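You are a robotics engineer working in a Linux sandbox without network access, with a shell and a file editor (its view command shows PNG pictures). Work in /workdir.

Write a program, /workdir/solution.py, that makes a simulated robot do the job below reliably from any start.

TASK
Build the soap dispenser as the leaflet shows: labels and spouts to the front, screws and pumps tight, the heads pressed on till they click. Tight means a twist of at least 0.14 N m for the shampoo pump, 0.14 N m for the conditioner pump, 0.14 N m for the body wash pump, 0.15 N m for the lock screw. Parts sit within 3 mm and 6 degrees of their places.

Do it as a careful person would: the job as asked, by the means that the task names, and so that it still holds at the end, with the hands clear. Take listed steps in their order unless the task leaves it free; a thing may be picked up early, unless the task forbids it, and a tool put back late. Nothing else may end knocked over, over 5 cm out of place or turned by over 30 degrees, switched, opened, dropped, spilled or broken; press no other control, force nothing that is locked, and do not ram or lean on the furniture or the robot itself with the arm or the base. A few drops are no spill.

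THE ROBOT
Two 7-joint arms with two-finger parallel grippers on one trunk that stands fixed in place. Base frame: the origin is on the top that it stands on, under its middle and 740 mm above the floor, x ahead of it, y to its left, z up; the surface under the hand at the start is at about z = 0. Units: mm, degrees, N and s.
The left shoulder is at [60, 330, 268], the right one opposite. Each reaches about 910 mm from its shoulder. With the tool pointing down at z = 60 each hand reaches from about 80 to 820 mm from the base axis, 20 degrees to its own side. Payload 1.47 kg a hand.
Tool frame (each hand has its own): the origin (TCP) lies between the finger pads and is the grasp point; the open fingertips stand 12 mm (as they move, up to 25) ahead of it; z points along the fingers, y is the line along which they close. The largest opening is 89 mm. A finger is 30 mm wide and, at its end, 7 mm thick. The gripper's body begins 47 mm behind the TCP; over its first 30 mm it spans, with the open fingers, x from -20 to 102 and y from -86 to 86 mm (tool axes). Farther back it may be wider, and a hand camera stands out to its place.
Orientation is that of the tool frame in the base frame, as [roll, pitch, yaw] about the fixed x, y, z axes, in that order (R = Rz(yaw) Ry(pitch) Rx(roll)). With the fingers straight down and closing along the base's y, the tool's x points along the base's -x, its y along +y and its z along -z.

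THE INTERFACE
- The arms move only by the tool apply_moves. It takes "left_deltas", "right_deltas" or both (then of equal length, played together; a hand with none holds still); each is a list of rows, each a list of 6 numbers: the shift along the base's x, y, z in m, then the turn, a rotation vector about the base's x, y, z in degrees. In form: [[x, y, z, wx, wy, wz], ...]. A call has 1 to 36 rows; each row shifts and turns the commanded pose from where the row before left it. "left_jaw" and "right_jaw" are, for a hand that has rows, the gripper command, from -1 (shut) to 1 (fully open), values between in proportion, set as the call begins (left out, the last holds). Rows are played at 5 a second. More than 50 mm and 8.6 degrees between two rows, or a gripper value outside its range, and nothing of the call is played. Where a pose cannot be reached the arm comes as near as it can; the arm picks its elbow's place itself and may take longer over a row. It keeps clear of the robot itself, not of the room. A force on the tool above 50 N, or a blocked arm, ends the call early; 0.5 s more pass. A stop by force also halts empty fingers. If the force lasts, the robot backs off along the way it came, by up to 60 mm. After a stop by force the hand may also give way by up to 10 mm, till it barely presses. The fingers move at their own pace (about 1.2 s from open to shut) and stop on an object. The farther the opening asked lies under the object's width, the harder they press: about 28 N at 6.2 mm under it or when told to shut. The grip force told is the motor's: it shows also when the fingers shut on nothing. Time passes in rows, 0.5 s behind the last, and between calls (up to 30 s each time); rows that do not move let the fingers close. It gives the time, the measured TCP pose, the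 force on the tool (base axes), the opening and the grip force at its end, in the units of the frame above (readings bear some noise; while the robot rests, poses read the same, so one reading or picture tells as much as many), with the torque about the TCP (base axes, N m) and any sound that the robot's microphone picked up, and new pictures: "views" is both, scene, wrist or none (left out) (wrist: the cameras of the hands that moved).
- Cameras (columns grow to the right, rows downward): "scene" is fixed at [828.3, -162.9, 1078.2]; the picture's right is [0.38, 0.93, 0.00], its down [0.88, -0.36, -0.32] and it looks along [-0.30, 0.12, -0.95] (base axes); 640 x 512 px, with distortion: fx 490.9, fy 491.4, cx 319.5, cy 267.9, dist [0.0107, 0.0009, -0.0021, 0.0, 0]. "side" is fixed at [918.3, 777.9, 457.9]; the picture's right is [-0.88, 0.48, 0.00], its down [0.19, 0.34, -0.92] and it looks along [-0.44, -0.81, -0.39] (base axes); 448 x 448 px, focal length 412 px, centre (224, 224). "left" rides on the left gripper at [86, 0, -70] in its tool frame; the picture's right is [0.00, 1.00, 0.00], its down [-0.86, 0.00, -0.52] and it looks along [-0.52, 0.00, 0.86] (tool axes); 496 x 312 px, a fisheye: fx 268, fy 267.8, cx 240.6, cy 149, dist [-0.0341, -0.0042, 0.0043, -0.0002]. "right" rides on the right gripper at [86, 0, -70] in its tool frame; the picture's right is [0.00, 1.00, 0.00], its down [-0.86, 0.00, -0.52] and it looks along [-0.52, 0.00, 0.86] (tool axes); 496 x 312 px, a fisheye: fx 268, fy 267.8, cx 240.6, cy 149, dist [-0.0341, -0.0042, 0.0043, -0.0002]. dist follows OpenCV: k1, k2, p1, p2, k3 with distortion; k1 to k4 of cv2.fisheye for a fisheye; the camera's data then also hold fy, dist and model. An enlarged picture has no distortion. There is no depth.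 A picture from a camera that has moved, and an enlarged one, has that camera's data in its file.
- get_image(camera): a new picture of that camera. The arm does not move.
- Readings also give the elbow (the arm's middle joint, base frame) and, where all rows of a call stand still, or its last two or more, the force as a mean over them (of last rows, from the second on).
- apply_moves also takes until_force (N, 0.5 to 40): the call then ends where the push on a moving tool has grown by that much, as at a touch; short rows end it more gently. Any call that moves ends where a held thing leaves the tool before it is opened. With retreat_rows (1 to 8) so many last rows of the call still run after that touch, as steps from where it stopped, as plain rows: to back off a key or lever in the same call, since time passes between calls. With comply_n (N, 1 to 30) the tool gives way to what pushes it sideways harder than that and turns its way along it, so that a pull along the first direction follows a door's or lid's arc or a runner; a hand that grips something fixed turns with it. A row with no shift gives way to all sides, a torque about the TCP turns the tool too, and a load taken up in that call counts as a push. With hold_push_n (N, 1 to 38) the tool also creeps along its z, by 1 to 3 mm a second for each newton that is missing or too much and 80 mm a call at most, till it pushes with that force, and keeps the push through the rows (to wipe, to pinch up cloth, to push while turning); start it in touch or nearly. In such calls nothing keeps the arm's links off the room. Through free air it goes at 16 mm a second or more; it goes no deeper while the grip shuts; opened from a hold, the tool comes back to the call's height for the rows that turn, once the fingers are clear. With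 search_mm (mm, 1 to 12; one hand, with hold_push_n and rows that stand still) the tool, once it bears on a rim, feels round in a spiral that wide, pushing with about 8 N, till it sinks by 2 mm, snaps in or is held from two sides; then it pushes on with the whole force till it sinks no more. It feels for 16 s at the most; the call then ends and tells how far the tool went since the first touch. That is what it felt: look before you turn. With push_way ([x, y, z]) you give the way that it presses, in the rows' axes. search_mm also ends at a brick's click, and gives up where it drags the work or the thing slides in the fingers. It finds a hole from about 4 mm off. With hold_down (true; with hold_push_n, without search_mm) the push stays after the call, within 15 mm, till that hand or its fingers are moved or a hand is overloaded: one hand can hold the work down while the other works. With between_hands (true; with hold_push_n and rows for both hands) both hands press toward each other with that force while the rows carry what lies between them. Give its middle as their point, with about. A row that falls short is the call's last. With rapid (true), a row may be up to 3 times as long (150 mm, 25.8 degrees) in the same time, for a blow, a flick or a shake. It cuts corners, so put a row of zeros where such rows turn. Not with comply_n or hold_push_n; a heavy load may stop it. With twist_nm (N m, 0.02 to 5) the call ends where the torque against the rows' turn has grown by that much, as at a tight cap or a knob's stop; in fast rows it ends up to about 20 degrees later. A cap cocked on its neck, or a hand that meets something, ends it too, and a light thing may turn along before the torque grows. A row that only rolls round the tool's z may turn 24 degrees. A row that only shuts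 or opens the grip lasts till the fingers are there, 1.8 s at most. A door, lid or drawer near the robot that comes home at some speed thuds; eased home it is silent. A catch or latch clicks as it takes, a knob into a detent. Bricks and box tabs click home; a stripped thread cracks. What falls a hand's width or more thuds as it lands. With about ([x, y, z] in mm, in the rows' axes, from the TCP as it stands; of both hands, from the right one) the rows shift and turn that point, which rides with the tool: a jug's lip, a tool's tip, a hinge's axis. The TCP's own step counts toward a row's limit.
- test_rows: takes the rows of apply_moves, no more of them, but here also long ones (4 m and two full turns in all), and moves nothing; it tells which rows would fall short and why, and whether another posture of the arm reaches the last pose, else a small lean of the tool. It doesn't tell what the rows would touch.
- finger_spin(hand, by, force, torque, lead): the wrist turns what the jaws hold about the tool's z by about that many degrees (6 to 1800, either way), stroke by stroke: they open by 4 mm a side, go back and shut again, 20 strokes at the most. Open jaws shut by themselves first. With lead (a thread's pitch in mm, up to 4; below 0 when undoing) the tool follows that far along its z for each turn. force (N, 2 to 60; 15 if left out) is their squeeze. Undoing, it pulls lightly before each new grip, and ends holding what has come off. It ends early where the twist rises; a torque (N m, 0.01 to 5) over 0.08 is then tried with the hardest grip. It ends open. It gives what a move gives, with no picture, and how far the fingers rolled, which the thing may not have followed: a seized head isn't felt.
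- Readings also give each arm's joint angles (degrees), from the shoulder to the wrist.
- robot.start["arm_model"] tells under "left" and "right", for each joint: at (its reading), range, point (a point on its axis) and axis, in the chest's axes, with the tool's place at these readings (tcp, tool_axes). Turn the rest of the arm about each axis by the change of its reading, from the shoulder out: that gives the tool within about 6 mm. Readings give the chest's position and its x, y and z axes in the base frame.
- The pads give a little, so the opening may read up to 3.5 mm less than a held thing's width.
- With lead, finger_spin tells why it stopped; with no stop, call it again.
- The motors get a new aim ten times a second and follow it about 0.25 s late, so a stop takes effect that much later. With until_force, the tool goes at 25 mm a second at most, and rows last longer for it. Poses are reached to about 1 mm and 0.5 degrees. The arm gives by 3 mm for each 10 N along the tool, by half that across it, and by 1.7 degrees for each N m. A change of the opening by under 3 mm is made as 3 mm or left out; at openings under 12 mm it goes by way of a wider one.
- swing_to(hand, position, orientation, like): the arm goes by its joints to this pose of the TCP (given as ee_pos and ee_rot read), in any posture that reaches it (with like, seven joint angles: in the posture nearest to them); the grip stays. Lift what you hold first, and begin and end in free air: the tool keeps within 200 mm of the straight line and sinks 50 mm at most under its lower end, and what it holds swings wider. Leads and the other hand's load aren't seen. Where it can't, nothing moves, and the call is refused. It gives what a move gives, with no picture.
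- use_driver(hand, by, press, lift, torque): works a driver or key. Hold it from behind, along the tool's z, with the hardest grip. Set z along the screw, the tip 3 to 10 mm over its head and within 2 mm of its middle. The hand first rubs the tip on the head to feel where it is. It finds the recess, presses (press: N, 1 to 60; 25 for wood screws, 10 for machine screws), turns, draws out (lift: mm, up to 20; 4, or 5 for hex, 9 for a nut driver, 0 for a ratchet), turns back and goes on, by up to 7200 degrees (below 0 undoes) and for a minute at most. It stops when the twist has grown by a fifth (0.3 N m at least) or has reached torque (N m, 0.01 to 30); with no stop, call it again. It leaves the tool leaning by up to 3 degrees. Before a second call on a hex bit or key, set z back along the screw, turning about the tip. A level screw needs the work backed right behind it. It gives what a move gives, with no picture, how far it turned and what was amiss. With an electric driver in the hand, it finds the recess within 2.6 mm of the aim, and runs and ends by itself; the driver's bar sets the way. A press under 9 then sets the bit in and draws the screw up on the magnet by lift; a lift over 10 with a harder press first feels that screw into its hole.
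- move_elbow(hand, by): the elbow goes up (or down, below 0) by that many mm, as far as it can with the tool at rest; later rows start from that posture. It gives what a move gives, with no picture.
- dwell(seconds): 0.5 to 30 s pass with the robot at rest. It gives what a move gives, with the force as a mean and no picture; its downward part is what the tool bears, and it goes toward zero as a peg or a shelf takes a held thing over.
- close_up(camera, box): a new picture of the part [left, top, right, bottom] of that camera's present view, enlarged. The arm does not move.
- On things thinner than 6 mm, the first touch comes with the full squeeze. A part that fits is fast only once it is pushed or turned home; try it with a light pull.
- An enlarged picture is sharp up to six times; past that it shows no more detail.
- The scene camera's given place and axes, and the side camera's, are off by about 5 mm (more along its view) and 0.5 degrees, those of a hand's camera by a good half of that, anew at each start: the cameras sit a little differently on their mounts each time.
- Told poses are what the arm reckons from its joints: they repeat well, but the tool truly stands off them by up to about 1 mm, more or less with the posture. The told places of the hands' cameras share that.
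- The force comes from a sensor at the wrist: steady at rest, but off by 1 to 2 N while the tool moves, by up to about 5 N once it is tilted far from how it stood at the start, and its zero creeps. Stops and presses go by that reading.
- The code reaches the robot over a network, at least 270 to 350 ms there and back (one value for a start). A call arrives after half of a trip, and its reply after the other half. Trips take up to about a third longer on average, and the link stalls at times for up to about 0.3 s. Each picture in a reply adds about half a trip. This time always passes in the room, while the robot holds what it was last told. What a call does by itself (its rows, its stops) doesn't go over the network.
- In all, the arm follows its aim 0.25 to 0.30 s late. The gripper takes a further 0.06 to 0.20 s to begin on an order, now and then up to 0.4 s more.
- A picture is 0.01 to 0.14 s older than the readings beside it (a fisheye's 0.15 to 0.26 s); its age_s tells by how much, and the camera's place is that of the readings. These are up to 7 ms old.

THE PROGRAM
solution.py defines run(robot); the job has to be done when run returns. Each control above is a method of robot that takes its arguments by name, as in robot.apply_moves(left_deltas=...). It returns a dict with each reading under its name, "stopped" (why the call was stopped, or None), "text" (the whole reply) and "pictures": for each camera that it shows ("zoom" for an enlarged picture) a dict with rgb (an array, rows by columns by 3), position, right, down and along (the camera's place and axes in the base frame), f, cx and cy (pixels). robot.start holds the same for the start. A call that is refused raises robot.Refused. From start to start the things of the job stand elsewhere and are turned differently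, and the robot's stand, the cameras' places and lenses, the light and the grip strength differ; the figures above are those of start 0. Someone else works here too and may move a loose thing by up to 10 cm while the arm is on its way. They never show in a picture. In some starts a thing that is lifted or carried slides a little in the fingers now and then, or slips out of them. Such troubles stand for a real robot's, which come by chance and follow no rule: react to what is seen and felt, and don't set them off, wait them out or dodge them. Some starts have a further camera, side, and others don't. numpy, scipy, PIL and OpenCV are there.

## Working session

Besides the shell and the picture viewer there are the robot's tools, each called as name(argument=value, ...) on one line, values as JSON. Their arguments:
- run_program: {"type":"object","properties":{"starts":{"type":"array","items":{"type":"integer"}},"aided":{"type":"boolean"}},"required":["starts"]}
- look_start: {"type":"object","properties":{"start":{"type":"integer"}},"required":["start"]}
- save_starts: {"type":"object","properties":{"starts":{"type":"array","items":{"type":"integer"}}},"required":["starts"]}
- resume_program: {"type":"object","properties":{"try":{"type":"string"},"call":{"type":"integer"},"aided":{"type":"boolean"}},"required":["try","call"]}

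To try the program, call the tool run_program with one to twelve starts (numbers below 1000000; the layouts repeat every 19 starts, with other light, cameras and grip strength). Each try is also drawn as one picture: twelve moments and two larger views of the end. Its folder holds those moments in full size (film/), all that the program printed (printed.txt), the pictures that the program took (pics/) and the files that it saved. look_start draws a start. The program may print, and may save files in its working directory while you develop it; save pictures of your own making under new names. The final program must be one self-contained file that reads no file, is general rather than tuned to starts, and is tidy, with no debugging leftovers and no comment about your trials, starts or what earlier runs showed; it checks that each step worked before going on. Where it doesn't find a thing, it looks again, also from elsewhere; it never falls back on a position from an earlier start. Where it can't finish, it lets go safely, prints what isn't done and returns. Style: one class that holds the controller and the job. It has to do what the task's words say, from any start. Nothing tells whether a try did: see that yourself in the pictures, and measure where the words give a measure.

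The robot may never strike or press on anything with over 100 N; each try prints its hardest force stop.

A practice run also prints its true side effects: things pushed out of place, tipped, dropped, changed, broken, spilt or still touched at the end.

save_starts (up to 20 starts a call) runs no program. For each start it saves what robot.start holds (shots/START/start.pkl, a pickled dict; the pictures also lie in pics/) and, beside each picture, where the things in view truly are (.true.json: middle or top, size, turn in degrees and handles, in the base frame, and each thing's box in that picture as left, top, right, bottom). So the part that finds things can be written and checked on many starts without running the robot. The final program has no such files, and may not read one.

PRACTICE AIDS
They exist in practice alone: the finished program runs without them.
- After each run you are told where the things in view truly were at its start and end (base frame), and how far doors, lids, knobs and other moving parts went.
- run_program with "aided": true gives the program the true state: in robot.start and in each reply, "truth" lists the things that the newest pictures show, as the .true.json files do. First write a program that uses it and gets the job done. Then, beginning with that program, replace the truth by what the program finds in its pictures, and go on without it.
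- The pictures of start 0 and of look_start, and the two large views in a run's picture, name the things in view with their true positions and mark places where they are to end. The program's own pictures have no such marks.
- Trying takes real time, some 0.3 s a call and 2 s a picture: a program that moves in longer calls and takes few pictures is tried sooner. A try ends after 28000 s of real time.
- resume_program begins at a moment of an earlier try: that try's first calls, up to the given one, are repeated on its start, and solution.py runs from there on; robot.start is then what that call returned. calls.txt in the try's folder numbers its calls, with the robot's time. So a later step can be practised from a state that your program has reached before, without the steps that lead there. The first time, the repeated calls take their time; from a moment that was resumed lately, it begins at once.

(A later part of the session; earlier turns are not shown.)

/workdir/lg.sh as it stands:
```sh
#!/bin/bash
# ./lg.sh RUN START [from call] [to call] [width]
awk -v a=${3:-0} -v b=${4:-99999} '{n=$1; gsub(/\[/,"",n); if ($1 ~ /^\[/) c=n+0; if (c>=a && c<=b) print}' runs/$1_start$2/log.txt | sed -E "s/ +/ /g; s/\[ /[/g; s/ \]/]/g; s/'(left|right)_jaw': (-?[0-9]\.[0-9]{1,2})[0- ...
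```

```bash
cd /workdir; cat src/c_parts.py; cat dev/t7.py; cat dev/harness.py
```

```text
# ---------------------------------------------------------------- the parts

TRAY_FLOOR = 4.0
PLATE, POST_TOP, PAN_FLOOR, NECK_TOP, STEM_TOP = 10.0, 115.0, 4.0, 126.0, 139.0
POCKET_Y, POCKET_PITCH, POST_X, PAN_Y = 20.0, 62.0, 104.0, -34.0
COLOURS = ("orange", "green", "blue")  # from left to right, as on the leaflet
CHROMAS = {"orange": (0.39, -0.48), "green": (-0.37, -0.31), "blue": (-0.40, 0.45), "yellow": (0.22, -1.07)}

# Models stand on z = 0 with their front toward -y; a head's spout points along x.
STAND = (Solid(229.3, 118.9, 1, 0, PLATE, 0, 0.5),
         Solid(179.9, 53.8, 1.5, PLATE, 19.8, 0, POCKET_Y),
         *(Solid(47.3, 47.3, 0.1, PLATE, 19.9, k * POCKET_PITCH, POCKET_Y, "hole") for k in (-1, 0, 1)),
         Solid(177.3, 47.2, 1.5, PLATE, 13, 0, PAN_Y), Solid(171.1, 41.1, 0.1, PLATE, 13, 0, PAN_Y, "hole"),
         *(rod(13.9, PLATE, POST_TOP, k * POST_X, POCKET_Y) for k in (-1, 1)),
         *(rod(6, POST_TOP, POST_TOP, k * POST_X, POCKET_Y, "mark") for k in (-1, 1)))
PAN = (Solid(169.8, 39.8, 2, 0, 14), Solid(164.2, 34.3, 0.1, PAN_FLOOR, 14, 0, 0, "hole"))
GRID = (Solid(161.8, 32, 1.5, 0, 3), Solid(24, 7.7, 1.5, 3, 23),
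        *(Solid(4.5, 21.9, 0.1, 3, 3, side * (21.9 + 10.5 * k), 0, "mark") for side in (-1, 1) for k in range(6)))
FLASK = (Solid(45.8, 45.8, 4.9, 0.7, 104.7), rod(24.8, 104.7, NECK_TOP), rod(17.4, NECK_TOP, NECK_TOP, kind="mark"))
YOKE = (Solid(227.4, 39.7, 8.2, 0, 6), *(rod(27, 0, 6, k * POCKET_PITCH, 0, "hole") for k in (-1, 0, 1)),
        *(rod(7.3, 0, 6, k * POST_X, 0, "hole") for k in (-1, 1)))
SCREW = (rod(5.9, 0.3, 18), rod(9.8, 18, 23.5))
PUMP = (rod(4.2, 0, 82), rod(13, 92, 105), rod(32.8, 105.4, 121.2), rod(30, 123, 123, kind="mark"),
        rod(7.3, 123, 137.5), rod(5, STEM_TOP, STEM_TOP, kind="mark"))
HEAD = (rod(22, 0, 16), rod(19, 17.8, 17.8, kind="mark"), Solid(36, 7.9, 1.5, 12.5, 16, 28, 0))
KEY = (rod(5.6, 0, 94), Solid(55.5, 17.5, 4, 94.3, 110.3))
RIM = (Solid(280, 270, 10, 0, 11.5), Solid(270, 260, 5, TRAY_FLOOR, 11.5, 0, 0, "hole"))
FLASK_TRAY = (*RIM, *(Solid(8, 78, 0.5, TRAY_FLOOR, 14, k * 85) for k in (-1, 1)))
BLOCK, HOLDER = (20, -108), (90, -108)  # where a tray holds the screws and the key
PUMP_TRAY = (*RIM, Solid(171, 38, 1, 111, 116, 0, 105), *(Solid(9, 38, 1, TRAY_FLOOR, 111, k * 81, 105) for k in (-1, 1)),
             Solid(71.8, 22, 2, TRAY_FLOOR, 16, *BLOCK), *(rod(6.6, 16, 16, x, -108, "mark") for x in (-2, 42)),
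             Solid(31.7, 31.7, 2, TRAY_FLOOR, 44, *HOLDER))

# Parts on their sides, with their tops toward x and their bulk over the origin.
LYING = {"screw": shift(-11.9, 0, 2.4) @ turn(y=82), "flask": shift(-52.7, 0, 22.9) @ turn(y=90),
         "pump": shift(-113, 0, 8) @ turn(y=86)}

# Floor: the height at which a part waits. Level: the height of the outline that a search looks
# for. Period: the turn that leaves that outline the same.
Part = namedtuple("Part", "model floor level period colour posture", defaults=(None, np.eye(4)))
PARTS = {"stand": Part(STAND, 0, 14, 360),
         "pump tray": Part(PUMP_TRAY, 0, 11.5, 180), "flask tray": Part(FLASK_TRAY, 0, 11.5, 180),
         "yoke": Part(YOKE, 14, 6, 180), "grid": Part(GRID, TRAY_FLOOR, 3, 180), "pan": Part(PAN, TRAY_FLOOR, 14, 180),
         "key": Part(KEY, TRAY_FLOOR, 110, 180, "yellow"),
         **{f"{colour} flask": Part(FLASK, TRAY_FLOOR, 104, 90, colour) for colour in COLOURS},
         **{f"{colour} pump": Part(PUMP, 11, 122, 0, colour) for colour in COLOURS},
         **{f"{colour} head": Part(HEAD, TRAY_FLOOR, 17, 360, colour) for colour in COLOURS}}
FALLEN = {f"{colour} {kind}": Part(model, TRAY_FLOOR, level, 360, colour, LYING[kind])
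          for colour in COLOURS for kind, model, level in (("flask", FLASK, 42), ("pump", PUMP, 16))}
TRAYS = ("pump tray", "flask tray")
FIXTURES = ("stand", *TRAYS)
SCREWS = ("first screw", "second screw")
TABLE = ((250, 760), (-600, 600))

# The fingers close on this width, with the middle of their ends at this point, turned by one of
# the yaws and leaning by up to pitch. Period: the turn that does not matter to the part's seat.
# Depth: how far the part goes into its seat. Within: so near its seat it is past all it could catch on.
Handling = namedtuple("Handling", "width point yaws pitch period depth within")
HANDLING = {"pan": Handling(2.8, (0, -18.6, 11.5), (0, 180), 10, 180, 3.5, 1.6),
            "grid": Handling(8, (0, 0, 16.5), (0, 180), 10, 180, 10, 3),
            "flask": Handling(46, (0, 0, 69), (0, 180), 12, 360, 10, 3),
            "yoke": Handling(40, (0, 0, 6.2), (0, 180), 0, 180, 21, 4),
            "screw": Handling(9.8, (0, 0, 24.5), (0,), 24, 30, 11.5, 2.5),
            "pump": Handling(33, (0, 0, 115), (0,), 12, 30, 109, 1.9),
            "head": Handling(22, (0, 0, 8.5), (0, -15, 15, 180, 165, 195), 10, 360, 10, 1)}

# Long parts go in tipped by an angle about an edge this far from their middle. The edge is that
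# of holes (way 1) or the part's own (way -1). With a slope, the end so far from the middle goes first.
Tipping = namedtuple("Tipping", "angle edge way slope end")
TIPPING = {"grid": Tipping(12, 16, -1, 4, 81), "yoke": Tipping(20, 13.5, 1, 0, 0)}


def kind_of(name):
    return name.split()[-1]


def model_of(name):
    return SCREW if name in SCREWS else PARTS[name].model


def upright(pose):
    return lean_of(pose) < 45


def turned(pose, period):
    """A pose at all the turns about its upright axis that are a period apart."""
    return [pose @ turn(z=spin) for spin in range(0, 360, period if upright(pose) else 360)]


# ---------------------------------------------------------------- the arms

SIDES = {"left": 1, "right": -1}
CAMERA = shift(86.2, 0, -70.35) @ turn(y=-31.15) @ turn(z=90)  # a hand camera in the tool's frame
LONGEST = 640.0  # from a shoulder to its wrist
CORNER = 10.5    # from the middle of a finger's end to the centre of a rounded corner

Hold = namedtuple("Hold", "pose width opening cost")  # the pose is the tool's in a part's frame


def fingertip(gap):
    """How far the fingertips stand ahead of the TCP at an opening."""
    return math.sqrt(55 ** 2 - ((gap - 17) / 2) ** 2) - 29.5


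@lru_cache(maxsize=None)
def gripper(gap):
    """The hand in the tool's frame: fingers, links, body, the box on its back and, last, the camera."""
    tip = fingertip(gap)
    fingers = (Solid(width, depth, 0.1, tip - back, tip - front, 0, side * (gap + depth) / 2) for side in (-1, 1)
               for width, depth, front, back in ((24, 7, 0, 3), (31, 7, 3, 9), (31, 13.5, 9, 45),
                                                 (26, 30, 45, 58), (18, 46, 58, 85)))
    return (*fingers, Solid(52, 104, 12, -80, -47), Solid(64, 104, 16, -115, -80), Solid(76, 104, 20, -150, -115),
            Solid(24, 40, 0.1, -118, -80, -45), Solid(50, 12, 0.1, -130, -88, 60), Solid(34, 28, 0.1, -98, -66, 95))


def opening_for(width):
    return max(round(width + 10), 14)


def grasp(point, yaw, pitch, width, offset=0.0, roll=0.0):
    """The tool's pose with the fingers' ends, or a place this offset from their middle, at a point.

    Rolled, it stands back as far as its lower finger would sink.
    """
    back = abs(math.tan(math.radians(roll))) * (width / 2 + 8)
    return shift(*point) @ downward(yaw) @ turn(x=roll) @ turn(y=pitch) @ shift(-offset, 0, 5 - back - fingertip(width))


@lru_cache(maxsize=None)
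def holds(kind):
    """The ways to hold a kind of part."""
    width, point, yaws, steepest = HANDLING[kind][:4]
    pitches = np.linspace(-steepest, steepest, 2 * math.ceil(steepest / 12) + 1)
    result = [Hold(grasp(point, yaw, pitch, width, offset), width, opening_for(width), (abs(wrap(yaw, 180)) + abs(offset)) / 30)
              for yaw in yaws for pitch in pitches for offset in ((0, -7, 7) if kind == "head" else (0,))]
    if kind in ("flask", "pump"):  # aslant to lift it from its side, or square to turn it round on the floor
        result += [Hold(grasp(np.add(point, (-raised, 0, 0)), yaw, pitch * way, width), width, opening_for(width), 0)
                   for yaw, way in ((0, 1), (180, -1)) for pitch in (38, 45, 52, 75, 90) for raised in (2, 8)]
    if kind == "screw":
        # A lying screw is pinched with the fingers' lower corners: across its head or from end to end.
        head, middle = (8.7, 0, 5.7), (0, 0, 5.7)
        lying = [(head, 180, pitch, width, -CORNER, 0) for pitch in (45, 52)]
        for pitch, side in [(0, 0)] + [(way * pitch, -way) for pitch in (0, 12, 24) for way in (-1, 1)]:
            lying += [(head, yaw, pitch, width, CORNER * side, roll) for yaw in (0, 180) for roll in (0, -9, 9)]
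            lying += [(middle, 90 * way + askew, pitch, 24, (CORNER + 3) * side, roll * way)
                      for way in (-1, 1) for askew in (0, -14, 14) for roll in (0, -9)]
        result += [Hold(inv(LYING[kind]) @ grasp(*grip), grip[3], round(grip[3] + 5),
                        grip[3] / 20 + (abs(grip[5]) + abs(wrap(grip[1], 90))) / 5) for grip in lying]
    return result


def shoulder(hand):
    return np.array([60.0, 330.0 * SIDES[hand], 268.0])


def arm_line(hand, pose):
    """Points along the wrist and the forearm behind the tool; the first is where these two meet."""
    joint, *wrist = apply(pose, [[0, 0, -247], [0, 0, -190], [0, 0, -275]])
    arm = joint - shoulder(hand)
    across = arm - (arm @ pose[:3, 2]) * pose[:3, 2]
    joint = joint - 76 * across / np.linalg.norm(across)
    length = np.linalg.norm(joint - shoulder(hand))
    elbow = (joint + shoulder(hand)) / 2 + [0, 0, 0.4 * math.sqrt(max(LONGEST ** 2 - length ** 2, 0))]
    return np.array([joint, *wrist, *(joint + share * (elbow - joint) for share in (0.3, 0.6))])


def bearing(hand, pose):
    return heading(pose[:3, 3] - shoulder(hand))


def tool_yaw(pose):
    return heading(pose[:, 1]) + 90


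def wrist_turn(hand, pose):
    """How far the tool is turned from the middle of the wrist's range."""
    return wrap(tool_yaw(pose) - bearing(hand, pose))


def strain(hand, pose, gap, rise, reliefs):
    """How awkward it is to come down on a pose from this rise; infinite if the arm cannot.

    The reliefs hold the things round about with a tight, a wide and a broad margin.
    """
    lean, wound = 180 - lean_of(pose), abs(wrist_turn(hand, pose))
    if lean > 55 or wound > 160 - 0.8 * lean:
        return np.inf
    joints = arm_line(hand, pose)
    stretch = max(np.linalg.norm(joints[0] + [0, 0, up] - shoulder(hand)) for up in (0, rise))
    if stretch > LONGEST or headroom(reliefs[2], joints).min() < 55:
        return np.inf
    if joints[0, 2] < 250 and joints[0, 1] * SIDES[hand] < 150:  # so low, the forearm has to stay on its own side
        return np.inf
    local = surface(gripper(gap))
    points = apply(pose, local)
    tight, wide = headroom(reliefs[0], points), headroom(reliefs[1], points)
    if tight.min() < 0.2 or wide[local[:, 2] < -30].min() < 2.5:
        return np.inf
    return (wound / 115) ** 4 + (lean / 25) ** 2 + (max(stretch - 580, 0) / 50) ** 2 + 0.02 * (wide < 0).sum()
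class T7(Dev):
    drops=()
    def take(self,name,*a):
        Dev.take(self,name,*a)
        if name in self.drops:
            self.drops=[d for d in self.drops if d!=name]
            hand=self.load.hand; S=self.places['stand']; R=relief(self.world(),40); best=None
            for _ in range(3000):
                p=S[:2,3]+self.rng.uniform((-90,-300),(40,300)); q=flat(*p,0,0)
                if ground(R,np.array([[*p,0]]))[0]>21 or np.linalg.norm(p-shoulder(hand)[:2])>560: continue
                tool=shift(*p,150 if 'flask' in name else 185)@downward(bearing(hand,q)+self.rng.uniform(-100,100),self.rng.choice([-1,1])*30)
                if strain(hand,tool,56,10,self.reliefs())<9: best=tool; break
            if best is None: return
            self.travel(hand,best,stay_high=False); log('DROP',name,xyzw(self.held()[1]))
            self.play(hand,np.zeros((6,6)),70); self.rise(hand,30,step=10)
    def build(self,skip):
        steps=[s for s in self.steps() if not any(w in s.what for w in skip)]; bad=[]
        while steps:
            step=min((s for s in steps if s.stage==steps[0].stage),key=lambda s:self.hemmed_in(s.part)); steps.remove(step)
            try: ok=self.attempt(step,False)
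            except Exception: log(traceback.format_exc()); ok=False
            if not ok:
                bad.append(step.what)
                if step.stage==1 or step.stage==5: break
                try: self.clear()
                except Exception: log(traceback.format_exc())
                if self.load: break
                w=step.what.split()
                if 'screw' in step.what: steps=[s for s in steps if ' '.join(w[-2:]) not in s.what]
                if 'pump' in step.what: steps=[s for s in steps if w[-2]+' head' not in s.what]
                if 'flask' in step.what: steps=[s for s in steps if w[-2]+' ' not in s.what]
        self.clear(); print('BAD',bad,[s.what for s in steps]); log('END',bad)
@guarded
def run(robot):
    b=T7(robot); L=b.layout(); log('LAYOUT',L); b.cap=1750; b.rng=np.random.default_rng(L)
    if L in(2,3,8,14,15,18,6,10):
        b.drops=['green pump']; b.build(('orange pump','blue pump','orange head','blue head'))
    else:
        b.drops=['orange flask','green flask','blue flask','green pump']; b.build(('head','orange pump','blue pump'))
    b.snap('end',b.places['stand'][:3,3])


# ================= development harness (not part of the final program)
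import pickle, time, traceback, base64, zlib, os
np.set_printoptions(suppress=True, precision=2, linewidth=170)
def xyzw(p): return np.array([*p[:3,3],yaw_of(p),lean_of(p)])
def six(p): return np.array([*p[:3,3],*Rotation.from_matrix(p[:3,:3]).as_rotvec(degrees=True)])
def draw(view,items,gain=1.3,others=()):
    im=(255*(np.clip(view['rgb'][...,::-1],0,255)/255.)**(1/gain)).astype(np.uint8).copy()
    for model,pose in items:
        pts,px,n=visible_edges(view,model,pose,spacing(model),others)
        if not len(pts): continue
        o,t=nearest_edges(view,px,n,max(.45/grain(view,apply(pose,pts.mean(0))),1))
        for p,k in zip(px,t): cv2.circle(im,tuple(int(v) for v in p*16),14,(0,255,0) if k>.5 else(0,0,255),-1,cv2.LINE_AA,4)
    return im
def slim(v): return {k:x for k,x in v.items() if k not in('image','fields')}
T0=time.time(); LOG=[]; FITS=[]; COUNT=[0]; LOUD=[False]
def log(*a):
    line=f'[{COUNT[0]} {time.time()-T0:.0f}] '+' '.join(str(x) for x in a); LOG.append(line)
    if LOUD[0]: print(line)
    open('log.txt','a').write(line+'\n')
_fit=fit; PEND=[]; SAVE=[True]
def fit(views,model,pose,spans,others=(),step=1.0,pivot=None):
    r=_fit(views,model,pose,spans,others,step,pivot)
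    PEND.append((views,model,pose,spans,others,step,pivot,r)); return r
def flush(tag,pose=None):
    if not PEND: return
    views,model,start,spans,others,step,pivot,r=max(PEND,key=lambda p:p[7][1]) if pose is None else min(PEND,key=lambda p:np.abs(p[7][0]-pose).sum()); PEND.clear()
    k=len(FITS); FITS.append(dict(tag=tag,views=[slim(v) for v in views],model=[tuple(s) for s in model],start=start,spans=spans,others=[([tuple(s) for s in m],p) for m,p in others],step=step,pivot=pivot,pose=r[0],score=r[1],call=COUNT[0]))
    for v in FITS[-1]['views']: v['screens']=[([tuple(s) for s in m],p) for m,p in v['screens']]
    log(f'  fit{k}',tag,xyzw(r[0]),'d',six(inv(start)@r[0]),f'score {r[1]:.2f}')
    im=draw(views[-1],[(model,r[0])],others=others); cv2.putText(im,f'{k} c{COUNT[0]} {tag} {r[1]:.2f}',(3,14),0,.5,(0,255,255),1); cv2.imwrite(f'fit{k:03}.jpg',im)
class TimeUp(BaseException): pass
class Dev(Builder):
    truth={}
    def call(self,control,**a):
        COUNT[0]+=1
        if self.state['t']>self.cap: self.cap=1e9; raise TimeUp()
        r=Builder.call(self,control,**a)
        for t in r.get('truth') or []:
            old=self.truth.get(t['name']); self.truth[t['name']]=t
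            if t['name']!='lock screw' and old and np.abs(np.array(old['centre'])-t['centre']).max()>0.5 and 'tray' not in t['name'] and 'towel' not in t['name'] and 'leaflet' not in t['name']: log('      TRUE',t['name'],t['centre'],t['yaw'],'tilt',t['tilt'])
        sc=[(t['centre'],t['tilt']) for t in r.get('truth') or [] if t['name']=='lock screw']
        new=[x for x in sc if x not in self.truth.setdefault('screws',[])]
        if new: self.truth['screws']+=new; log('      TRUE screw',new)
        if control not in('get_image','close_up'):
            h='left' if any('left' in str(k) for k in list(a)+[a.get('hand')]) else 'right'
            opts={k:v for k,v in a.items() if 'deltas' not in k}
            extra={k:v for k,v in r.items() if k not in self.robot.start and k!='truth' and 'so far' not in k and 'mean force' not in k and 'joints allow' not in k and not k.startswith('stopped in') and not (control=='move_elbow' and 'out of reach' in k)}
            if control=='test_rows': log('   ',r['text'][:600].replace('\n',' / '))
            else: log('   ',h[0],control if control!='apply_moves' else len(a[h+'_deltas']),opts or '',f"t{r['t']:.0f}",xyzw(self.reading(h))[:3],f'y{tool_yaw(self.reading(h)):.0f} l{180-lean_of(self.reading(h)):.1f}','F',np.array(r[h+'_wrist_force']),'T',np.array(r[h+'_torque']),'gap',r[h+'_finger_gap'],r[h+'_gripper_force'],'J',[round(j) for j in r[h+'_joint angles']],(r['stopped'] or '')[:18],extra or '')
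            if control not in('apply_moves','test_rows','move_elbow') or (r['stopped'] and 'as much as was asked' not in r['stopped']): log('      TEXT',' / '.join(l for l in r['text'].split('\n') if not l.startswith(('left_','right_','chest','t:','left joints','right joints')))[:500])
        return r
    def note(self,what,*a):
        if what=='calibrated': log('mount',a[0],six(a[1]),'stand',xyzw(a[2]),np.round(a[3],2)); PEND.clear()
        elif what=='find':
            f=sorted(a[1],key=lambda x:-x[1]); log('find',a[0],xyzw(f[0][0]),np.array([x[1] for x in f[:4]])); PEND.clear()
        elif what in('inspect','examined'):
            p,x=a[-2:]; log(what,xyzw(p@shift(z=12*(what=='inspect'))),round(x,2)); flush(what,p)
        elif what=='plan':
            name,(hand,hold),take,cost,start,goal,aside=a; t=start@hold.pose
            log('PLAN',name,hand,f'w{hold.width} take {take:.1f} lean {180-lean_of(t):.0f} wound {wrist_turn(hand,t):.0f} cost {cost:.1f}','ASIDE '+str(xyzw(goal)) if aside else '')
        elif what=='shove': log('SHOVE',a[:3],[xyzw(p) for p in a[3:] if p is not None])
        else: log(what,*[six(x) if getattr(x,'shape',0)==(4,4) else x for x in a])
        if what=='FAILED':
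            try: self.snap('failed',self.places['stand'][:3,3] if 'stand' in self.places else (500,0),250)
            except Exception as e: log('snap',e)
    def measure(self,views,name,spans):
        PEND.clear(); r=Builder.measure(self,views,name,spans); flush(name); return r
    def check_load(self,view,widely):
        PEND.clear(); Builder.check_load(self,view,widely); flush('held '+self.load.name,self.tools[self.load.hand]@self.load.grip)
    def face_front(self,name):
        Builder.face_front(self,name); flush('label'); log('front',xyzw(self.places[name]))
    cap=1e9
    def attempt(self,step,lost):
        log('STEP',step.what,f"t{self.state['t']:.0f}"); return Builder.attempt(self,step,lost)
    def only(self,*words):
        all_=list(Builder.steps(self)); self.steps=lambda:[s for s in all_ if any(w in s.what for w in words)]; self.build(); del self.steps
    def layout(self):
        t=[t for t in self.robot.start['truth'] if t['name']=='dispenser stand'][0]['centre']
        return min(STANDS,key=lambda k:np.linalg.norm(np.array(STANDS[k])-t[:2]))
    def snap(self,tag,centre,half=130):
        v=self.look('scene',((Solid(2*half,2*half,1,0,half),),shift(*centre[:2])),margin=0); cv2.imwrite(f'snap_{COUNT[0]}_{tag}.jpg',np.clip(v['rgb'][...,::-1],0,255).astype(np.uint8)); return v
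def guarded(f):
    def run(robot):
        try: f(robot)
        except TimeUp: log('TIME UP'); print('time up')
        except Exception: log(traceback.format_exc()); print(traceback.format_exc()[-900:])
        finally: pickle.dump(FITS,open('fits.pkl','wb'))
    return run
STANDS={0: [496.0, 10.0], 1: [492.0, 5.0], 2: [488.0, -3.0], 3: [449.0, 70.0], 4: [460.0, 23.0], 5: [478.0, -14.0], 6: [537.0, -1.0], 7: [503.0, -38.0], 8: [484.0, 55.0], 9: [561.0, 32.0], 10: [557.0, -82.0], 11: [539.0, 96.0], 12: [528.0, 6.0], 13: [551.0, 50.0], 14: [423.0, -34.0], 15: [525.0, -105.0], 16: [536.0, 51.0], 17: [537.0, 77.0], 18: [558.0, -124.0]}
```

```bash
cd /workdir; cat dev/sp.py; cat lq.sh; cat dev/sl.sh; python3 dev/sp.py 016 | cut -c1-220 | head -120
```

```text
import re,sys,glob
for d in sorted(glob.glob(f'runs/{sys.argv[1]}_start*')):
    out=[]; 
    for l in open(d+'/log.txt'):
        m=re.search(r'STEP (tightening the \w+|the \w+ pump)',l)
        if m: out.append('\n   '+m[1].split()[-1][:3]+':')
        m=re.search(r'\] left \w+ \w+ (\S+) (\S+)',l)
        if m: out.append(f'L{m[1]}')
        m=re.search(r"finger_spin.*'force': (\d+), 'torque': ([\d.]+).* T (\[.*?\])",l)
        if m: out.append(f'f{m[1]}')
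        m=re.search(r'TEXT.*rolled: (\S+) / strokes: (\d+)(.*)',l)
        if m:
            s=m[3]; k=re.search(r'about ([\d.]+)',s)
            out.append(f"{float(m[1]):.0f}/{m[2]}"+(f' SLIP{k[1]}' if k else ' TORQ' if 'asked' in s else s[:60])+';')
    if out: print(d[5:],' '.join(out))
#!/bin/bash
# short log
./lg.sh $1 $2 ${3:-0} ${4:-99999} 400 | grep -v "CHECKPOINT" | sed -E "s/ T \[[^]]*\]//; s/ J \[[^]]*\]//; s/'until_force'/uf/; s/ [0-9.]+s$//; s/stopped in row/STOP/" | cut -c1-${5:-170}
#!/bin/bash
# screw log: run start from to
awk '/STEP the (first|second) screw/{p=1} /STEP tightening/{p=0} p' runs/$1_start$2/log.txt | grep -E "${3:-STEP|FAILED|PLAN|SHOVE|inspect|TRUE screw|short|slid|seated}" | grep -v "fit[0-9]* inspect" | sed -E 's/^\[([0-9]+) [0-9]+\] +/\1 /; s/ +/ /g; s/TRUE screw/T/; s/\.0,/,/g; s/\.0\]/]/g; s/(first|second) screw/scr/g; s/array//g; s/np.float64//g' | awk '{printf "%s | ", substr($0,1,125)}'; echo
016_start101 
   fir: L6.2 f15 352/5 SLIP0.10; L5.0 f60 1060/7; L1.7 f60 962/8; L-0.5 f60 783/10; L-0.7 f60 783/10; L-0.5 f60 1061/9; L-0.6 f60 1060/8; L-0.7 f60 760/7; L0.1 f15 731/9 TORQ; L-0.5 
   sec: L5.4 f15 532/6 SLIP0.09; L3.8 f60 1060/7; L1.0 f60 1060/8; L-0.4 f60 881/7; L-0.6 f60 881/7; L-0.6
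016_start103 
   fir: L4.3 f15 1070/7; L1.7 f60 1080/7; L-1.1 f60 900/6; L-1.1 f60 900/6; L-0.9 f60 900/6; L-1.0 f60 900/6; L-1.1 f60 1080/7; L-1.1 f60 1080/7; L-1.0 f15 1080/7; L-1.2 f60 900/6; L-1.2 f60 685/6 TORQ; L-1.2 
   sec: L10.7 f15 0/0 / stopped: the jaws are shut, and hold nothing; L13.6 f60 0/0 / stopped: the jaws are shut, and hold nothing; L9.9 f60 0/0 / stopped: the jaws are shut, and hold nothing; L9.1 f60 0/0 / stopped: the
016_start105 
   fir: L6.1 f15 946/8; L2.8 f60 1060/7; L-0.2 f60 880/6; L-0.6 f60 880/6; L-0.7 f60 880/6; L-0.7 f60 880/6; L-0.7 f60 880/6; L-0.7 f60 1060/7; L-0.8 f15 1020/8 SLIP0.21; L-0.9 
   sec: L6.5 f15 1080/7; L3.2 f60 1080/7; L-0.0 f60 900/6; L-0.3 f60 727/7;
016_start107 
   fir: L5.0 f15 841/8; L2.7 f60 1070/7; L-0.0 f60 1070/7; L-0.8 f60 1070/7; L-0.8 f60 890/6; L-0.8 f60 890/6; L-1.0 f60 890/6; L-1.0 f60 890/6;
016_start109 
   fir: L5.4 f15 264/6 SLIP0.05; L4.5 f60 1090/7; L1.2 f60 1090/7; L-1.0 f60 910/8; L-0.5 f60 739/8;
016_start110 
   fir: L5.8 f15 1060/7; L2.7 f60 1090/7; L-0.6 f60 910/6; L-0.5 f60 790/7; L-0.7 f60 688/6 TORQ; L-0.5 
   pum:
016_start113 
   fir: L5.3 f15 712/9 SLIP0.05; L3.2 f60 1070/7; L-0.0 f60 852/9; L-0.9 f60 490/7; L-0.9 f60 711/8; L-0.3 f60 711/7; L-0.7 f60 711/7; L-0.7 f60 891/7; L-0.9 f15 891/7; L-1.0 f60 891/7;
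016_start95 
   fir: L5.3 f15 1050/7; L1.9 f60 1060/7; L-1.3 f60 1060/9; L-1.6 f60 783/8; L-1.5 f60 304/4 TORQ; L-1.8 
   sec: L4.8 f15 1050/7; L2.6 f60 1050/7;
016_start97 
   fir: L6.6 f15 720/9; L4.2 f60 1080/7; L1.2 f60 682/8; L0.5 f60 501/7; L0.3 f60 564/8; L0.3 f60 799/6 / stopped: the grip shut on nothing; L-0.1 f60 786/8; L-0.3 f60 900/6; L-0.5 f15 692/9; L-0.4 f60 911/7; L-0.8 f60 5
```

```bash
cd /workdir; grep -A1 "finger_spin" runs/016_start105/log.txt | cut -c1-520 | head -36; ls runs/016_start105 | head -30; cat runs/016_start105/printed.txt | tail -20
```

```text
[263 3252]     r finger_spin {'hand': 'right', 'by': 1150, 'lead': 1.0, 'force': 15, 'torque': 0.24} t752 [ 590.1 -182.3  150.3] y-31 l0.5 F [-0.5  0.6 -1. ] T [-0.09 -0.08  0.02] gap 15.6 0.0 J [14, 19, 2, 105, -1, 55, 48]  {'fingers rolled': 946.0, 'strokes': 8}
[263 3252]       TEXT fingers rolled: 946.0 / strokes: 8
--
[271 3724]     r finger_spin {'hand': 'right', 'by': 1150, 'lead': 0.9298250329312339, 'force': 60, 'torque': 0.24} t834 [ 590.2 -181.9  147.4] y215 l0.7 F [-0.8  0.6 -1.1] T [-0.09 -0.12  0.03] gap 16.0 0.0 J [29, 21, -15, 104, 6, 56, 157]  {'fingers rolled': 1060.0, 'strokes': 7}
[271 3724]       TEXT fingers rolled: 1060.0 / strokes: 7
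--
[279 4082]     r finger_spin {'hand': 'right', 'by': 1150, 'lead': 0.1, 'force': 60, 'torque': 0.24} t912 [ 589.8 -183.2  147.2] y216 l0.2 F [-0.5  1.1 -0.7] T [-0.16 -0.08  0.02] gap 15.6 0.0 J [30, 21, -16, 105, 7, 56, 155]  {'fingers rolled': 880.0, 'strokes': 6}
[279 4082]       TEXT fingers rolled: 880.0 / strokes: 6
--
[287 4389]     r finger_spin {'hand': 'right', 'by': 1150, 'lead': 0.1, 'force': 60, 'torque': 0.24} t991 [ 590.  -183.6  147.7] y216 l0.4 F [-0.6  1.3 -0.9] T [-0.19 -0.1   0.02] gap 15.6 0.1 J [30, 21, -16, 105, 7, 56, 154]  {'fingers rolled': 880.0, 'strokes': 6}
[287 4389]       TEXT fingers rolled: 880.0 / strokes: 6
--
[295 4695]     r finger_spin {'hand': 'right', 'by': 1150, 'lead': 0.1, 'force': 60, 'torque': 0.24} t1069 [ 589.5 -182.6  147.4] y216 l0.4 F [-0.3  1.1 -1.5] T [-0.17 -0.06  0.03] gap 16.3 0.0 J [30, 20, -16, 105, 6, 56, 155]  {'fingers rolled': 880.0, 'strokes': 6}
[295 4695]       TEXT fingers rolled: 880.0 / strokes: 6
--
[303 5064]     r finger_spin {'hand': 'right', 'by': 1150, 'lead': 0.1, 'force': 60, 'torque': 0.24} t1147 [ 590.3 -181.8  147.9] y216 l0.4 F [-0.6  1.2 -1.2] T [-0.18 -0.09  0.03] gap 16.3 0.0 J [30, 21, -16, 104, 7, 56, 154]  {'fingers rolled': 880.0, 'strokes': 6}
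[303 5064]       TEXT fingers rolled: 880.0 / strokes: 6
--
[311 5485]     r finger_spin {'hand': 'right', 'by': 1150, 'lead': 0.1, 'force': 60, 'torque': 0.24} t1226 [ 589.4 -183.5  147.3] y217 l0.4 F [-0.5  0.8 -1. ] T [-0.1  -0.08  0.01] gap 16.3 0.0 J [30, 20, -16, 105, 7, 55, 154]  {'fingers rolled': 880.0, 'strokes': 6}
[311 5485]       TEXT fingers rolled: 880.0 / strokes: 6
--
[319 5997]     r finger_spin {'hand': 'right', 'by': 1150, 'lead': 0.1, 'force': 60, 'torque': 0.24} t1312 [ 590.3 -182.9  147.4] y217 l0.8 F [-0.3  1.  -1. ] T [-0.14 -0.04  0.02] gap 16.0 0.1 J [30, 20, -16, 105, 6, 56, 155]  {'fingers rolled': 1060.0, 'strokes': 7}
[319 5997]       TEXT fingers rolled: 1060.0 / strokes: 7
--
[329 6513]     r finger_spin {'hand': 'right', 'by': 1150, 'lead': 0.1, 'force': 15, 'torque': 0.24} t1406 [ 589.9 -183.1  148.1] y217 l0.5 F [-0.3  1.3 -1.2] T [-0.18 -0.05  0.03] gap 16.0 0.0 J [30, 20, -16, 105, 7, 56, 154] it turns too hard, {'fingers rolled': 1020.0, 'strokes': 8}
[329 6513]       TEXT fingers rolled: 1020.0 / strokes: 8 / stopped: it turns too hard, or the strokes slip, at about 0.21 N m
--
[341 6960]     l finger_spin {'hand': 'left', 'by': 1150, 'lead': 1.0, 'force': 15, 'torque': 0.24} t1496 [563.   24.6 151.3] y148 l0.4 F [ 0.  -0.6 -0.3] T [0.1  0.02 0.02] gap 14.8 0.0 J [-3, 34, 42, 93, -25, 62, -165]  {'fingers rolled': 1080.0, 'strokes': 7}
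[341 6960]       TEXT fingers rolled: 1080.0 / strokes: 7
--
[349 7478]     l finger_spin {'hand': 'left', 'by': 1150, 'lead': 1.0, 'force': 60, 'torque': 0.24} t1581 [563.7  24.3 147.6] y148 l0.3 F [-0.2 -0.6 -0.2] T [ 0.1  -0.02  0.01] gap 14.8 0.1 J [-2, 34, 42, 93, -25, 63, -165]  {'fingers rolled': 1080.0, 'strokes': 7}
[349 7478]       TEXT fingers rolled: 1080.0 / strokes: 7
--
[357 7992]     l finger_spin {'hand': 'left', 'by': 1150, 'lead': 0.1, 'force': 60, 'torque': 0.24} t1665 [562.6  24.6 148.7] y149 l0.5 F [-0.4 -0.3 -0.2] T [ 0.06 -0.05  0.01] gap 14.8 0.0 J [-2, 34, 42, 94, -26, 62, -164]  {'fingers rolled': 900.0, 'strokes': 6}
[357 7992]       TEXT fingers rolled: 900.0 / strokes: 6
--
calls.txt
film
film.png
fit000.jpg
fit001.jpg
fit002.jpg
fit003.jpg
fit004.jpg
fit005.jpg
fit006.jpg
fit007.jpg
fit008.jpg
fit009.jpg
fit010.jpg
fit011.jpg
fit012.jpg
fit013.jpg
fit014.jpg
fit015.jpg
fit016.jpg
fit017.jpg
fit018.jpg
fit019.jpg
fit020.jpg
fit021.jpg
fit022.jpg
fit023.jpg
fit024.jpg
fit025.jpg
fit026.jpg
tightening the first screw: the first screw does not turn tight
time up
```

```bash
cd /workdir; grep -h "TEXT" runs/0*/log.txt | grep -i "stopped" | sed -E 's/.*stopped: //; s/[0-9.]+/N/g' | cut -c1-200 | sort | uniq -c | sort -rn | head -30; grep -h -B1 "TEXT.*about 0" runs/01[3-6]*/log.txt | grep -v "^--" | sed -E 's/ J \[[^]]*\]//' | cut -c1-330 | head -40
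```

```text
     34 the twist at the wrist rose to the torque asked for
     17 [N N]       TEXT the right tool went since the first touch: [-N, -N, -N] / stopped in row N (right hand): it sank and bears again, or is held from two sides; the commanded pose is now the measured one
      8 it turns too hard, or the strokes slip, at about N N m
      8 [N N]       TEXT the right tool went since the first touch: [N, -N, -N] / stopped in row N (right hand): it sank and bears again, or is held from two sides; the commanded pose is now the measured one
      8 [N N]       TEXT the left tool went since the first touch: [-N, N, -N] / stopped in row N (left hand): it sank and bears again, or is held from two sides; the commanded pose is now the measured one
      7 [N N]       TEXT the right tool went since the first touch: [-N, N, -N] / stopped in row N (right hand): it sank and bears again, or is held from two sides; the commanded pose is now the measured one
      6 the jaws are shut, and hold nothing
      6 [N N]       TEXT the right tool went since the first touch: [N, N, -N] / stopped in row N (right hand): it sank and bears again, or is held from two sides; the commanded pose is now the measured one
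      5 [N N]       TEXT stopped in row N (left hand): the held thing left the tool; the commanded pose is now the measured one
      3 the grip shut on nothing
      2 the bit has found no recess
      2 [N N]       TEXT the left tool went since the first touch: [N, N, -N] / stopped in row N (left hand): it sank and bears again, or is held from two sides; the commanded pose is now the measured one
      2 [N N]       TEXT stops so far: N, the hardest at N N / stopped in row N (left hand): the force on the tool passed its limit at N N (the readings are from after the stop); the commanded pose is now the
      1 [N]       TEXT right joints allow a turn about the tool's z of: [N, -N] / stopped in row N (right hand): the force on the tool changed by as much as was asked; the commanded pose now lies on the row's
      1 [N]       TEXT left joints allow a turn about the tool's z of: [N, -N] / stopped in row N (left hand): the force on the tool changed by as much as was asked; the commanded pose now lies on the row's l
      1 [N N]       TEXT the right tool went since the first touch: [N, -N, -N] / hardest press of base, trunk or arm so far: N N / stopped in row N (right hand): it sank and bears again, or is held from two 
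      1 [N N]       TEXT the left tool went since the first touch: [N, -N, -N] / heard: snap / stopped in row N (left hand): it sank and bears again, or is held from two sides; the commanded pose is now the m
      1 [N N]       TEXT the left forearm leant on something, up to N N / hardest press of base, trunk or arm so far: N N / stops so far: N / stopped in row N (left hand): the arm was blocked (forearm on some
      1 [N N]       TEXT stops so far: N, the hardest at N N / stopped in row N (right hand): the force on the tool passed its limit at N N (the readings are from after the stop); the commanded pose is now th
      1 [N N]       TEXT stopped in row N (right hand): the held thing left the tool; the commanded pose is now the measured one
      1 [N N]       TEXT stopped in row N (left hand): the torque grew by the amount asked; the commanded pose is now the measured one
      1 [N N]       TEXT heard: thud / stopped in row N (right hand): the held thing left the tool; the commanded pose is now the measured one
      1 [N N]       TEXT heard: thud / hardest press of base, trunk or arm so far: N N / stops so far: N / stopped in row N (left hand): the held thing left the tool; the commanded pose is now the measured on
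      1 [N N]       TEXT heard: snap / stops so far: N, the hardest at N N / stopped in row N (left hand): the force on the tool passed its limit at N N (the readings are from after the stop); the commanded p
[291 4935]     r finger_spin {'hand': 'right', 'by': 1800, 'lead': 1.0, 'force': 15, 'torque': 0.24} t1096 [ 590.  -180.9  148.3] y216 l0.8 F [-1.  -0.1 -0.5] T [ 0.03 -0.15  0.01] gap 16.4 0.1 it turns too hard, {'fingers rolled': 480.0, 'strokes': 5}
[291 4935]       TEXT fingers rolled: 480.0 / strokes: 5 / stopped: it turns too hard, or the strokes slip, at about 0.21 N m
[323 6454]     r finger_spin {'hand': 'right', 'by': 1800, 'lead': 1.0, 'force': 15, 'torque': 0.24} t1402 [563.6  25.6 148.2] y-10 l0.3 F [-1.1 -0.4 -0.2] T [ 0.07 -0.17  0.01] gap 15.7 0.1 it turns too hard, {'fingers rolled': 570.0, 'strokes': 7}
[323 6454]       TEXT fingers rolled: 570.0 / strokes: 7 / stopped: it turns too hard, or the strokes slip, at about 0.23 N m
[209 2409]     r finger_spin {'hand': 'right', 'by': 1150, 'lead': 1.0, 'force': 15, 'torque': 0.24} t616 [ 554.8 -104.8  152.6] y4 l0.4 F [ 0.4  0.  -0.2] T [-0.01  0.06  0.01] gap 16.0 0.1 it turns too hard, {'fingers rolled': 352.0, 'strokes': 5}
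[209 2409]       TEXT fingers rolled: 352.0 / strokes: 5 / stopped: it turns too hard, or the strokes slip, at about 0.10 N m
[286 6438]     r finger_spin {'hand': 'right', 'by': 1150, 'lead': 1.0, 'force': 15, 'torque': 0.24} t1390 [482.8  90.3 151.9] y38 l0.6 F [ 0.5  0.3 -0.7] T [-0.03  0.06  0.  ] gap 15.7 0.0 it turns too hard, {'fingers rolled': 532.0, 'strokes': 6}
[286 6438]       TEXT fingers rolled: 532.0 / strokes: 6 / stopped: it turns too hard, or the strokes slip, at about 0.09 N m
[329 6513]     r finger_spin {'hand': 'right', 'by': 1150, 'lead': 0.1, 'force': 15, 'torque': 0.24} t1406 [ 589.9 -183.1  148.1] y217 l0.5 F [-0.3  1.3 -1.2] T [-0.18 -0.05  0.03] gap 16.0 0.0 it turns too hard, {'fingers rolled': 1020.0, 'strokes': 8}
[329 6513]       TEXT fingers rolled: 1020.0 / strokes: 8 / stopped: it turns too hard, or the strokes slip, at about 0.21 N m
[417 5034]     l finger_spin {'hand': 'left', 'by': 1150, 'lead': 1.0, 'force': 15, 'torque': 0.24} t1431 [504.8  34.4 152.6] y229 l0.3 F [-0.5  0.1  1. ] T [-0.01 -0.08 -0.06] gap 14.9 0.1 it turns too hard, {'fingers rolled': 264.0, 'strokes': 6}
[417 5034]       TEXT fingers rolled: 264.0 / strokes: 6 / stopped: it turns too hard, or the strokes slip, at about 0.05 N m
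[325 4169]     r finger_spin {'hand': 'right', 'by': 1150, 'lead': 1.0, 'force': 15, 'torque': 0.24} t1081 [636.5 -51.3 151.3] y19 l0.3 F [ 1.   0.6 -0.6] T [-0.1   0.15  0.01] gap 15.5 0.1 it turns too hard, {'fingers rolled': 712.0, 'strokes': 9}
[325 4169]       TEXT fingers rolled: 712.0 / strokes: 9 / stopped: it turns too hard, or the strokes slip, at about 0.05 N m
```

```bash
cd /workdir; for s in 103 109 110 113 98; do echo "== $s"; grep -n -E "held (first|second) screw|slid|PLAN (first|second)|TRUE screw|FAILED" runs/016_start$s/log.txt | sed -E 's/ +/ /g' | cut -c1-170 | awk '/PLAN/{c++} c>=3' | head -42; done | cut -c1-150 | head -130
```

```text
== 103
408:[222 2476] PLAN second screw left w9.8 take 4.4 lean 52 wound 59 cost 1.9 
421:[229 2580] TRUE screw [([547.0, 338.0, 28.0], 82)]
424:[231 2618] TRUE screw [([388.0, 101.0, 167.0], 0)]
426:[232 2622] slid second screw [ 6.65 0.28 -1.47 0.04 -1.38 0.03] 0.5833553970399974 0.7830869185391569
428:[232 2622] fit58 held second screw [382.22 104.92 154.62 144.32 1.41] d [ 2.75 0.3 -4.72 0.05 10.62 0.07] score 0.78
430:[233 2634] TRUE screw [([393.0, 96.0, 148.0], 1)]
432:[234 2641] TRUE screw [([393.0, 97.0, 138.0], 1)]
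435:[235 2644] fit60 held second screw [386.84 100.45 124.85 144.84 0.12] d [-0. 0.17 0.03 -0. 0.09 0.04] score 0.84
440:[237 2672] TRUE screw [([393.0, 97.0, 133.0], 1)]
444:[238 2683] TRUE screw [([391.0, 98.0, 135.0], 1)]
446:[239 2692] TRUE screw [([391.0, 98.0, 133.0], 1)]
449:[240 2701] TRUE screw [([392.0, 97.0, 134.0], 1)]
452:[241 2717] TRUE screw [([393.0, 96.0, 133.0], 1)]
456:[242 2724] TRUE screw [([392.0, 97.0, 135.0], 2)]
458:[243 2735] TRUE screw [([392.0, 97.0, 133.0], 1)]
464:[246 2763] TRUE screw [([393.0, 98.0, 135.0], 2)]
470:[248 2784] TRUE screw [([391.0, 96.0, 135.0], 1)]
473:[249 2795] TRUE screw [([392.0, 96.0, 133.0], 1)]
477:[250 2804] TRUE screw [([390.0, 98.0, 135.0], 2)]
479:[251 2815] TRUE screw [([390.0, 98.0, 133.0], 2)]
482:[252 2821] TRUE screw [([391.0, 98.0, 135.0], 2)]
484:[253 2830] TRUE screw [([391.0, 98.0, 133.0], 2)]
487:[254 2837] TRUE screw [([390.0, 97.0, 135.0], 1)]
489:[255 2849] TRUE screw [([390.0, 97.0, 133.0], 1)]
493:[256 2859] TRUE screw [([394.0, 97.0, 135.0], 2)]
496:[257 2878] TRUE screw [([394.0, 97.0, 133.0], 2)]
500:[258 2894] TRUE screw [([393.0, 95.0, 135.0], 2)]
503:[259 2913] TRUE screw [([393.0, 95.0, 133.0], 2)]
507:[260 2930] TRUE screw [([393.0, 96.0, 135.0], 2)]
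513:[262 2968] TRUE screw [([391.0, 99.0, 135.0], 2)]
515:[263 2983] TRUE screw [([391.0, 99.0, 133.0], 2)]
518:[264 2995] TRUE screw [([389.0, 98.0, 135.0], 2)]
520:[265 3015] TRUE screw [([389.0, 98.0, 128.0], 2)]
523:[266 3049] TRUE screw [([386.0, 100.0, 126.0], 27)]
525:[267 3064] TRUE screw [([386.0, 100.0, 126.0], 26)]
528:[268 3068] PLAN second screw left w9.8 take 0.0 lean 0 wound -0 cost 0.0 
534:[274 3109] TRUE screw [([386.0, 99.0, 126.0], 26)]
536:[275 3121] TRUE screw [([385.0, 100.0, 146.0], 26)]
538:[276 3128] TRUE screw [([396.0, 96.0, 177.0], 26)]
540:[277 3133] slid second screw [ 4.07 0.36 -4.94 0.12 -9.55 0.02] 0.5000952332010192 0.6290526081600206
542:[277 3133] fit64 held second screw [388.99 100.45 150.85 -35.74 9.26] d [ 0.38 0.37 6.84 0.12 2.45 -0.01] score 0.63
544:[278 3147] TRUE screw [([397.0, 93.0, 160.0], 17)]
== 109
386:[221 2424] PLAN second screw right w9.8 take 4.7 lean 52 wound 93 cost 1.9 
393:[228 2492] TRUE screw [([324.0, -170.0, 4.0], 82)]
395:[229 2499] TRUE screw [([323.0, -170.0, 24.0], 82)]
397:[230 2506] TRUE screw [([324.0, -170.0, 24.0], 82)]
399:[231 2542] TRUE screw [([322.0, -66.0, 169.0], 1)]
402:[232 2549] fit59 held second screw [ 321.78 -66.46 156.99 -151.06 0.1 ] d [ 1.22 -0.52 0.73 -0.03 -0.07 -0.08] score 0.89
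404:[233 2569] TRUE screw [([323.0, -66.0, 147.0], 1)]
406:[234 2576] TRUE screw [([324.0, -66.0, 137.0], 1)]
408:[235 2580] TRUE screw [([323.0, -66.0, 137.0], 1)]
410:[235 2580] fit61 held second screw [ 323.14 -66.38 125.24 -151.04 0.18] d [ 0.12 -0.03 0.12 -0.08 -0.23 0.02] score 0.87
413:[237 2615] TRUE screw [([323.0, -66.0, 129.0], 1)]
416:[238 2640] TRUE screw [([323.0, -66.0, 121.0], 0)]
420:[240 2656] PLAN second screw left w9.8 take 0.0 lean 0 wound -5 cost 0.0 
429:[248 2715] FAILED the second screw the fingers did not close on the second screw
523:[328 3867] FAILED the second screw a screw is not to be found
615:[407 4753] FAILED the second screw a screw is not to be found
626:[417 5034] TRUE screw [([505.0, 34.0, 120.0], 0)]
637:[425 5516] TRUE screw [([505.0, 34.0, 117.0], 0)]
648:[433 6093] TRUE screw [([505.0, 34.0, 115.0], 0)]
== 110
359:[202 2103] PLAN second screw right w9.8 take 4.7 lean 52 wound 88 cost 1.9 
367:[210 2186] TRUE screw [([575.0, 22.0, 24.0], 82)]
369:[211 2212] TRUE screw [([429.0, -60.0, 169.0], 1)]
372:[212 2216] fit57 held second screw [ 426.97 -59.9 156.89 -125.01 0.15] d [ 0.83 -0.05 0.47 -0.01 -0.01 -0.01] score 0.80
374:[213 2227] TRUE screw [([428.0, -59.0, 147.0], 1)]
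376:[214 2233] TRUE screw [([428.0, -60.0, 137.0], 1)]
379:[215 2236] fit59 held second screw [ 426.25 -59.49 125.13 -124.52 0.28] d [ 0.24 0.15 0.17 0. -0.25 0.03] score 0.85
381:[216 2242] TRUE screw [([428.0, -60.0, 137.0], 0)]
383:[217 2255] TRUE screw [([428.0, -60.0, 133.0], 0)]
386:[218 2263] TRUE screw [([427.0, -61.0, 135.0], 1)]
388:[219 2277] TRUE screw [([427.0, -61.0, 127.0], 1)]
392:[220 2296] TRUE screw [([430.0, -62.0, 126.0], 14)]
395:[221 2308] TRUE screw [([428.0, -61.0, 121.0], 0)]
398:[222 2311] PLAN second screw right w9.8 take 0.0 lean 0 wound -11 cost 0.0 
412:[229 2371] TRUE screw [([598.0, -181.0, 121.0], 0), ([427.0, -63.0, 121.0], 0)]
417:[232 2407] FAILED the second screw the second screw does not come free
505:[310 3428] FAILED the second screw a screw is not to be found
589:[385 4303] FAILED the second screw there is no way to free the second screw
600:[395 4630] TRUE screw [([598.0, -181.0, 118.0], 0)]
611:[403 5222] TRUE screw [([598.0, -181.0, 115.0], 0)]
622:[411 5686] TRUE screw [([427.0, -62.0, 121.0], 0)]
672:[445 6830] FAILED the green pump the green pump slipped out of the fingers
== 113
407:[220 2505] PLAN second screw left w9.8 take 3.3 lean 45 wound -61 cost 3.2 
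413:[226 2571] TRUE screw [([581.0, 10.0, 4.0], 82)]
415:[227 2579] TRUE screw [([580.0, 10.0, 23.0], 82)]
418:[229 2622] TRUE screw [([458.0, -159.0, 168.0], 3)]
420:[230 2628] slid second screw [21.97 0.34 -9.11 0.03 -8.55 0.08] 0.5847478994504124 0.6913710859774044
422:[230 2628] fit60 held second screw [ 476.1 -148.03 146.83 32.03 8.48] d [6.18 0.34 6.87 0.04 3.45 0.08] score 0.69
424:[231 2651] TRUE screw [([446.0, -168.0, 158.0], 9)]
426:[232 2657] TRUE screw [([446.0, -168.0, 148.0], 9)]
428:[233 2660] slid second screw [11.1 -0.49 9.58 -0.06 -4.75 -0.13] 0.5650030711571439 0.7419714205753729
430:[233 2660] fit62 held second screw [ 469.82 -154.06 133.46 31.18 4.82] d [11.1 -0.49 9.58 -0.06 -4.75 -0.13] score 0.74
432:[234 2670] TRUE screw [([438.0, -175.0, 147.0], 14)]
434:[235 2687] TRUE screw [([438.0, -174.0, 131.0], 13)]
437:[236 2694] TRUE screw [([438.0, -197.0, 4.0], 82)]
441:[238 2700] FAILED the second screw the second screw is not where it should be
534:[316 3756] FAILED the second screw a screw is not to be found
544:[325 4169] TRUE screw [([637.0, -52.0, 119.0], 0)]
555:[333 4519] TRUE screw [([637.0, -52.0, 116.0], 0)]
566:[341 4906] TRUE screw [([637.0, -52.0, 115.0], 0)]
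621:[383 7232] FAILED tightening the first screw the first screw does not turn tight
== 98
386:[218 2357] PLAN second screw right w9.8 take 4.3 lean 52 wound -1 cost 1.9 
395:[227 2437] TRUE screw [([557.0, -31.0, 24.0], 82)]
398:[229 2475] TRUE screw [([391.0, 49.0, 178.0], 21)]
400:[230 2480] TRUE screw [([390.0, 49.0, 178.0], 21)]
402:[230 2480] FAILED the second screw the right hand does not reach [342. 93. 190.]
403:[232 2489] TRUE screw [([389.0, 48.0, 183.0], 21)]
405:[233 2513] TRUE screw [([324.0, -535.0, 300.0], 31)]
417:[237 2683] TRUE screw [([324.0, -534.0, 300.0], 31)]
419:[238 2707] TRUE screw [([336.0, -26.0, 189.0], 5)]
421:[239 2711] TRUE screw [([335.0, -25.0, 189.0], 5)]
423:[239 2711] FAILED the second screw the right hand does not reach [343. 94. 190.]
424:[241 2719] TRUE screw [([335.0, -25.0, 190.0], 5)]
426:[242 2738] TRUE screw [([326.0, -535.0, 300.0], 31)]
438:[246 2955] TRUE screw [([326.0, -535.0, 301.0], 30)]
440:[247 2988] TRUE screw [([335.0, -26.0, 188.0], 5)]
442:[248 2993] TRUE screw [([335.0, -25.0, 188.0], 5)]
444:[248 2993] FAILED the second screw the right hand does not reach [343. 94. 190.]
446:[251 3027] TRUE screw [([531.0, -27.0, 147.0], 73)]
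448:[252 3033] TRUE screw [([531.0, -28.0, 144.0], 73)]
450:[253 3045] TRUE screw [([531.0, -28.0, 170.0], 73)]
452:[254 3063] TRUE screw [([557.0, -31.0, 44.0], 82)]
455:[255 3068] fit57 held second screw [ 569.13 -24.76 42.11 -149.9 82.35] d [ 0.62 0.36 0.37 -0.02 0.31 0.07] score 0.81
456:[256 3085] TRUE screw [([557.0, -30.0, 12.0], 82)]
```

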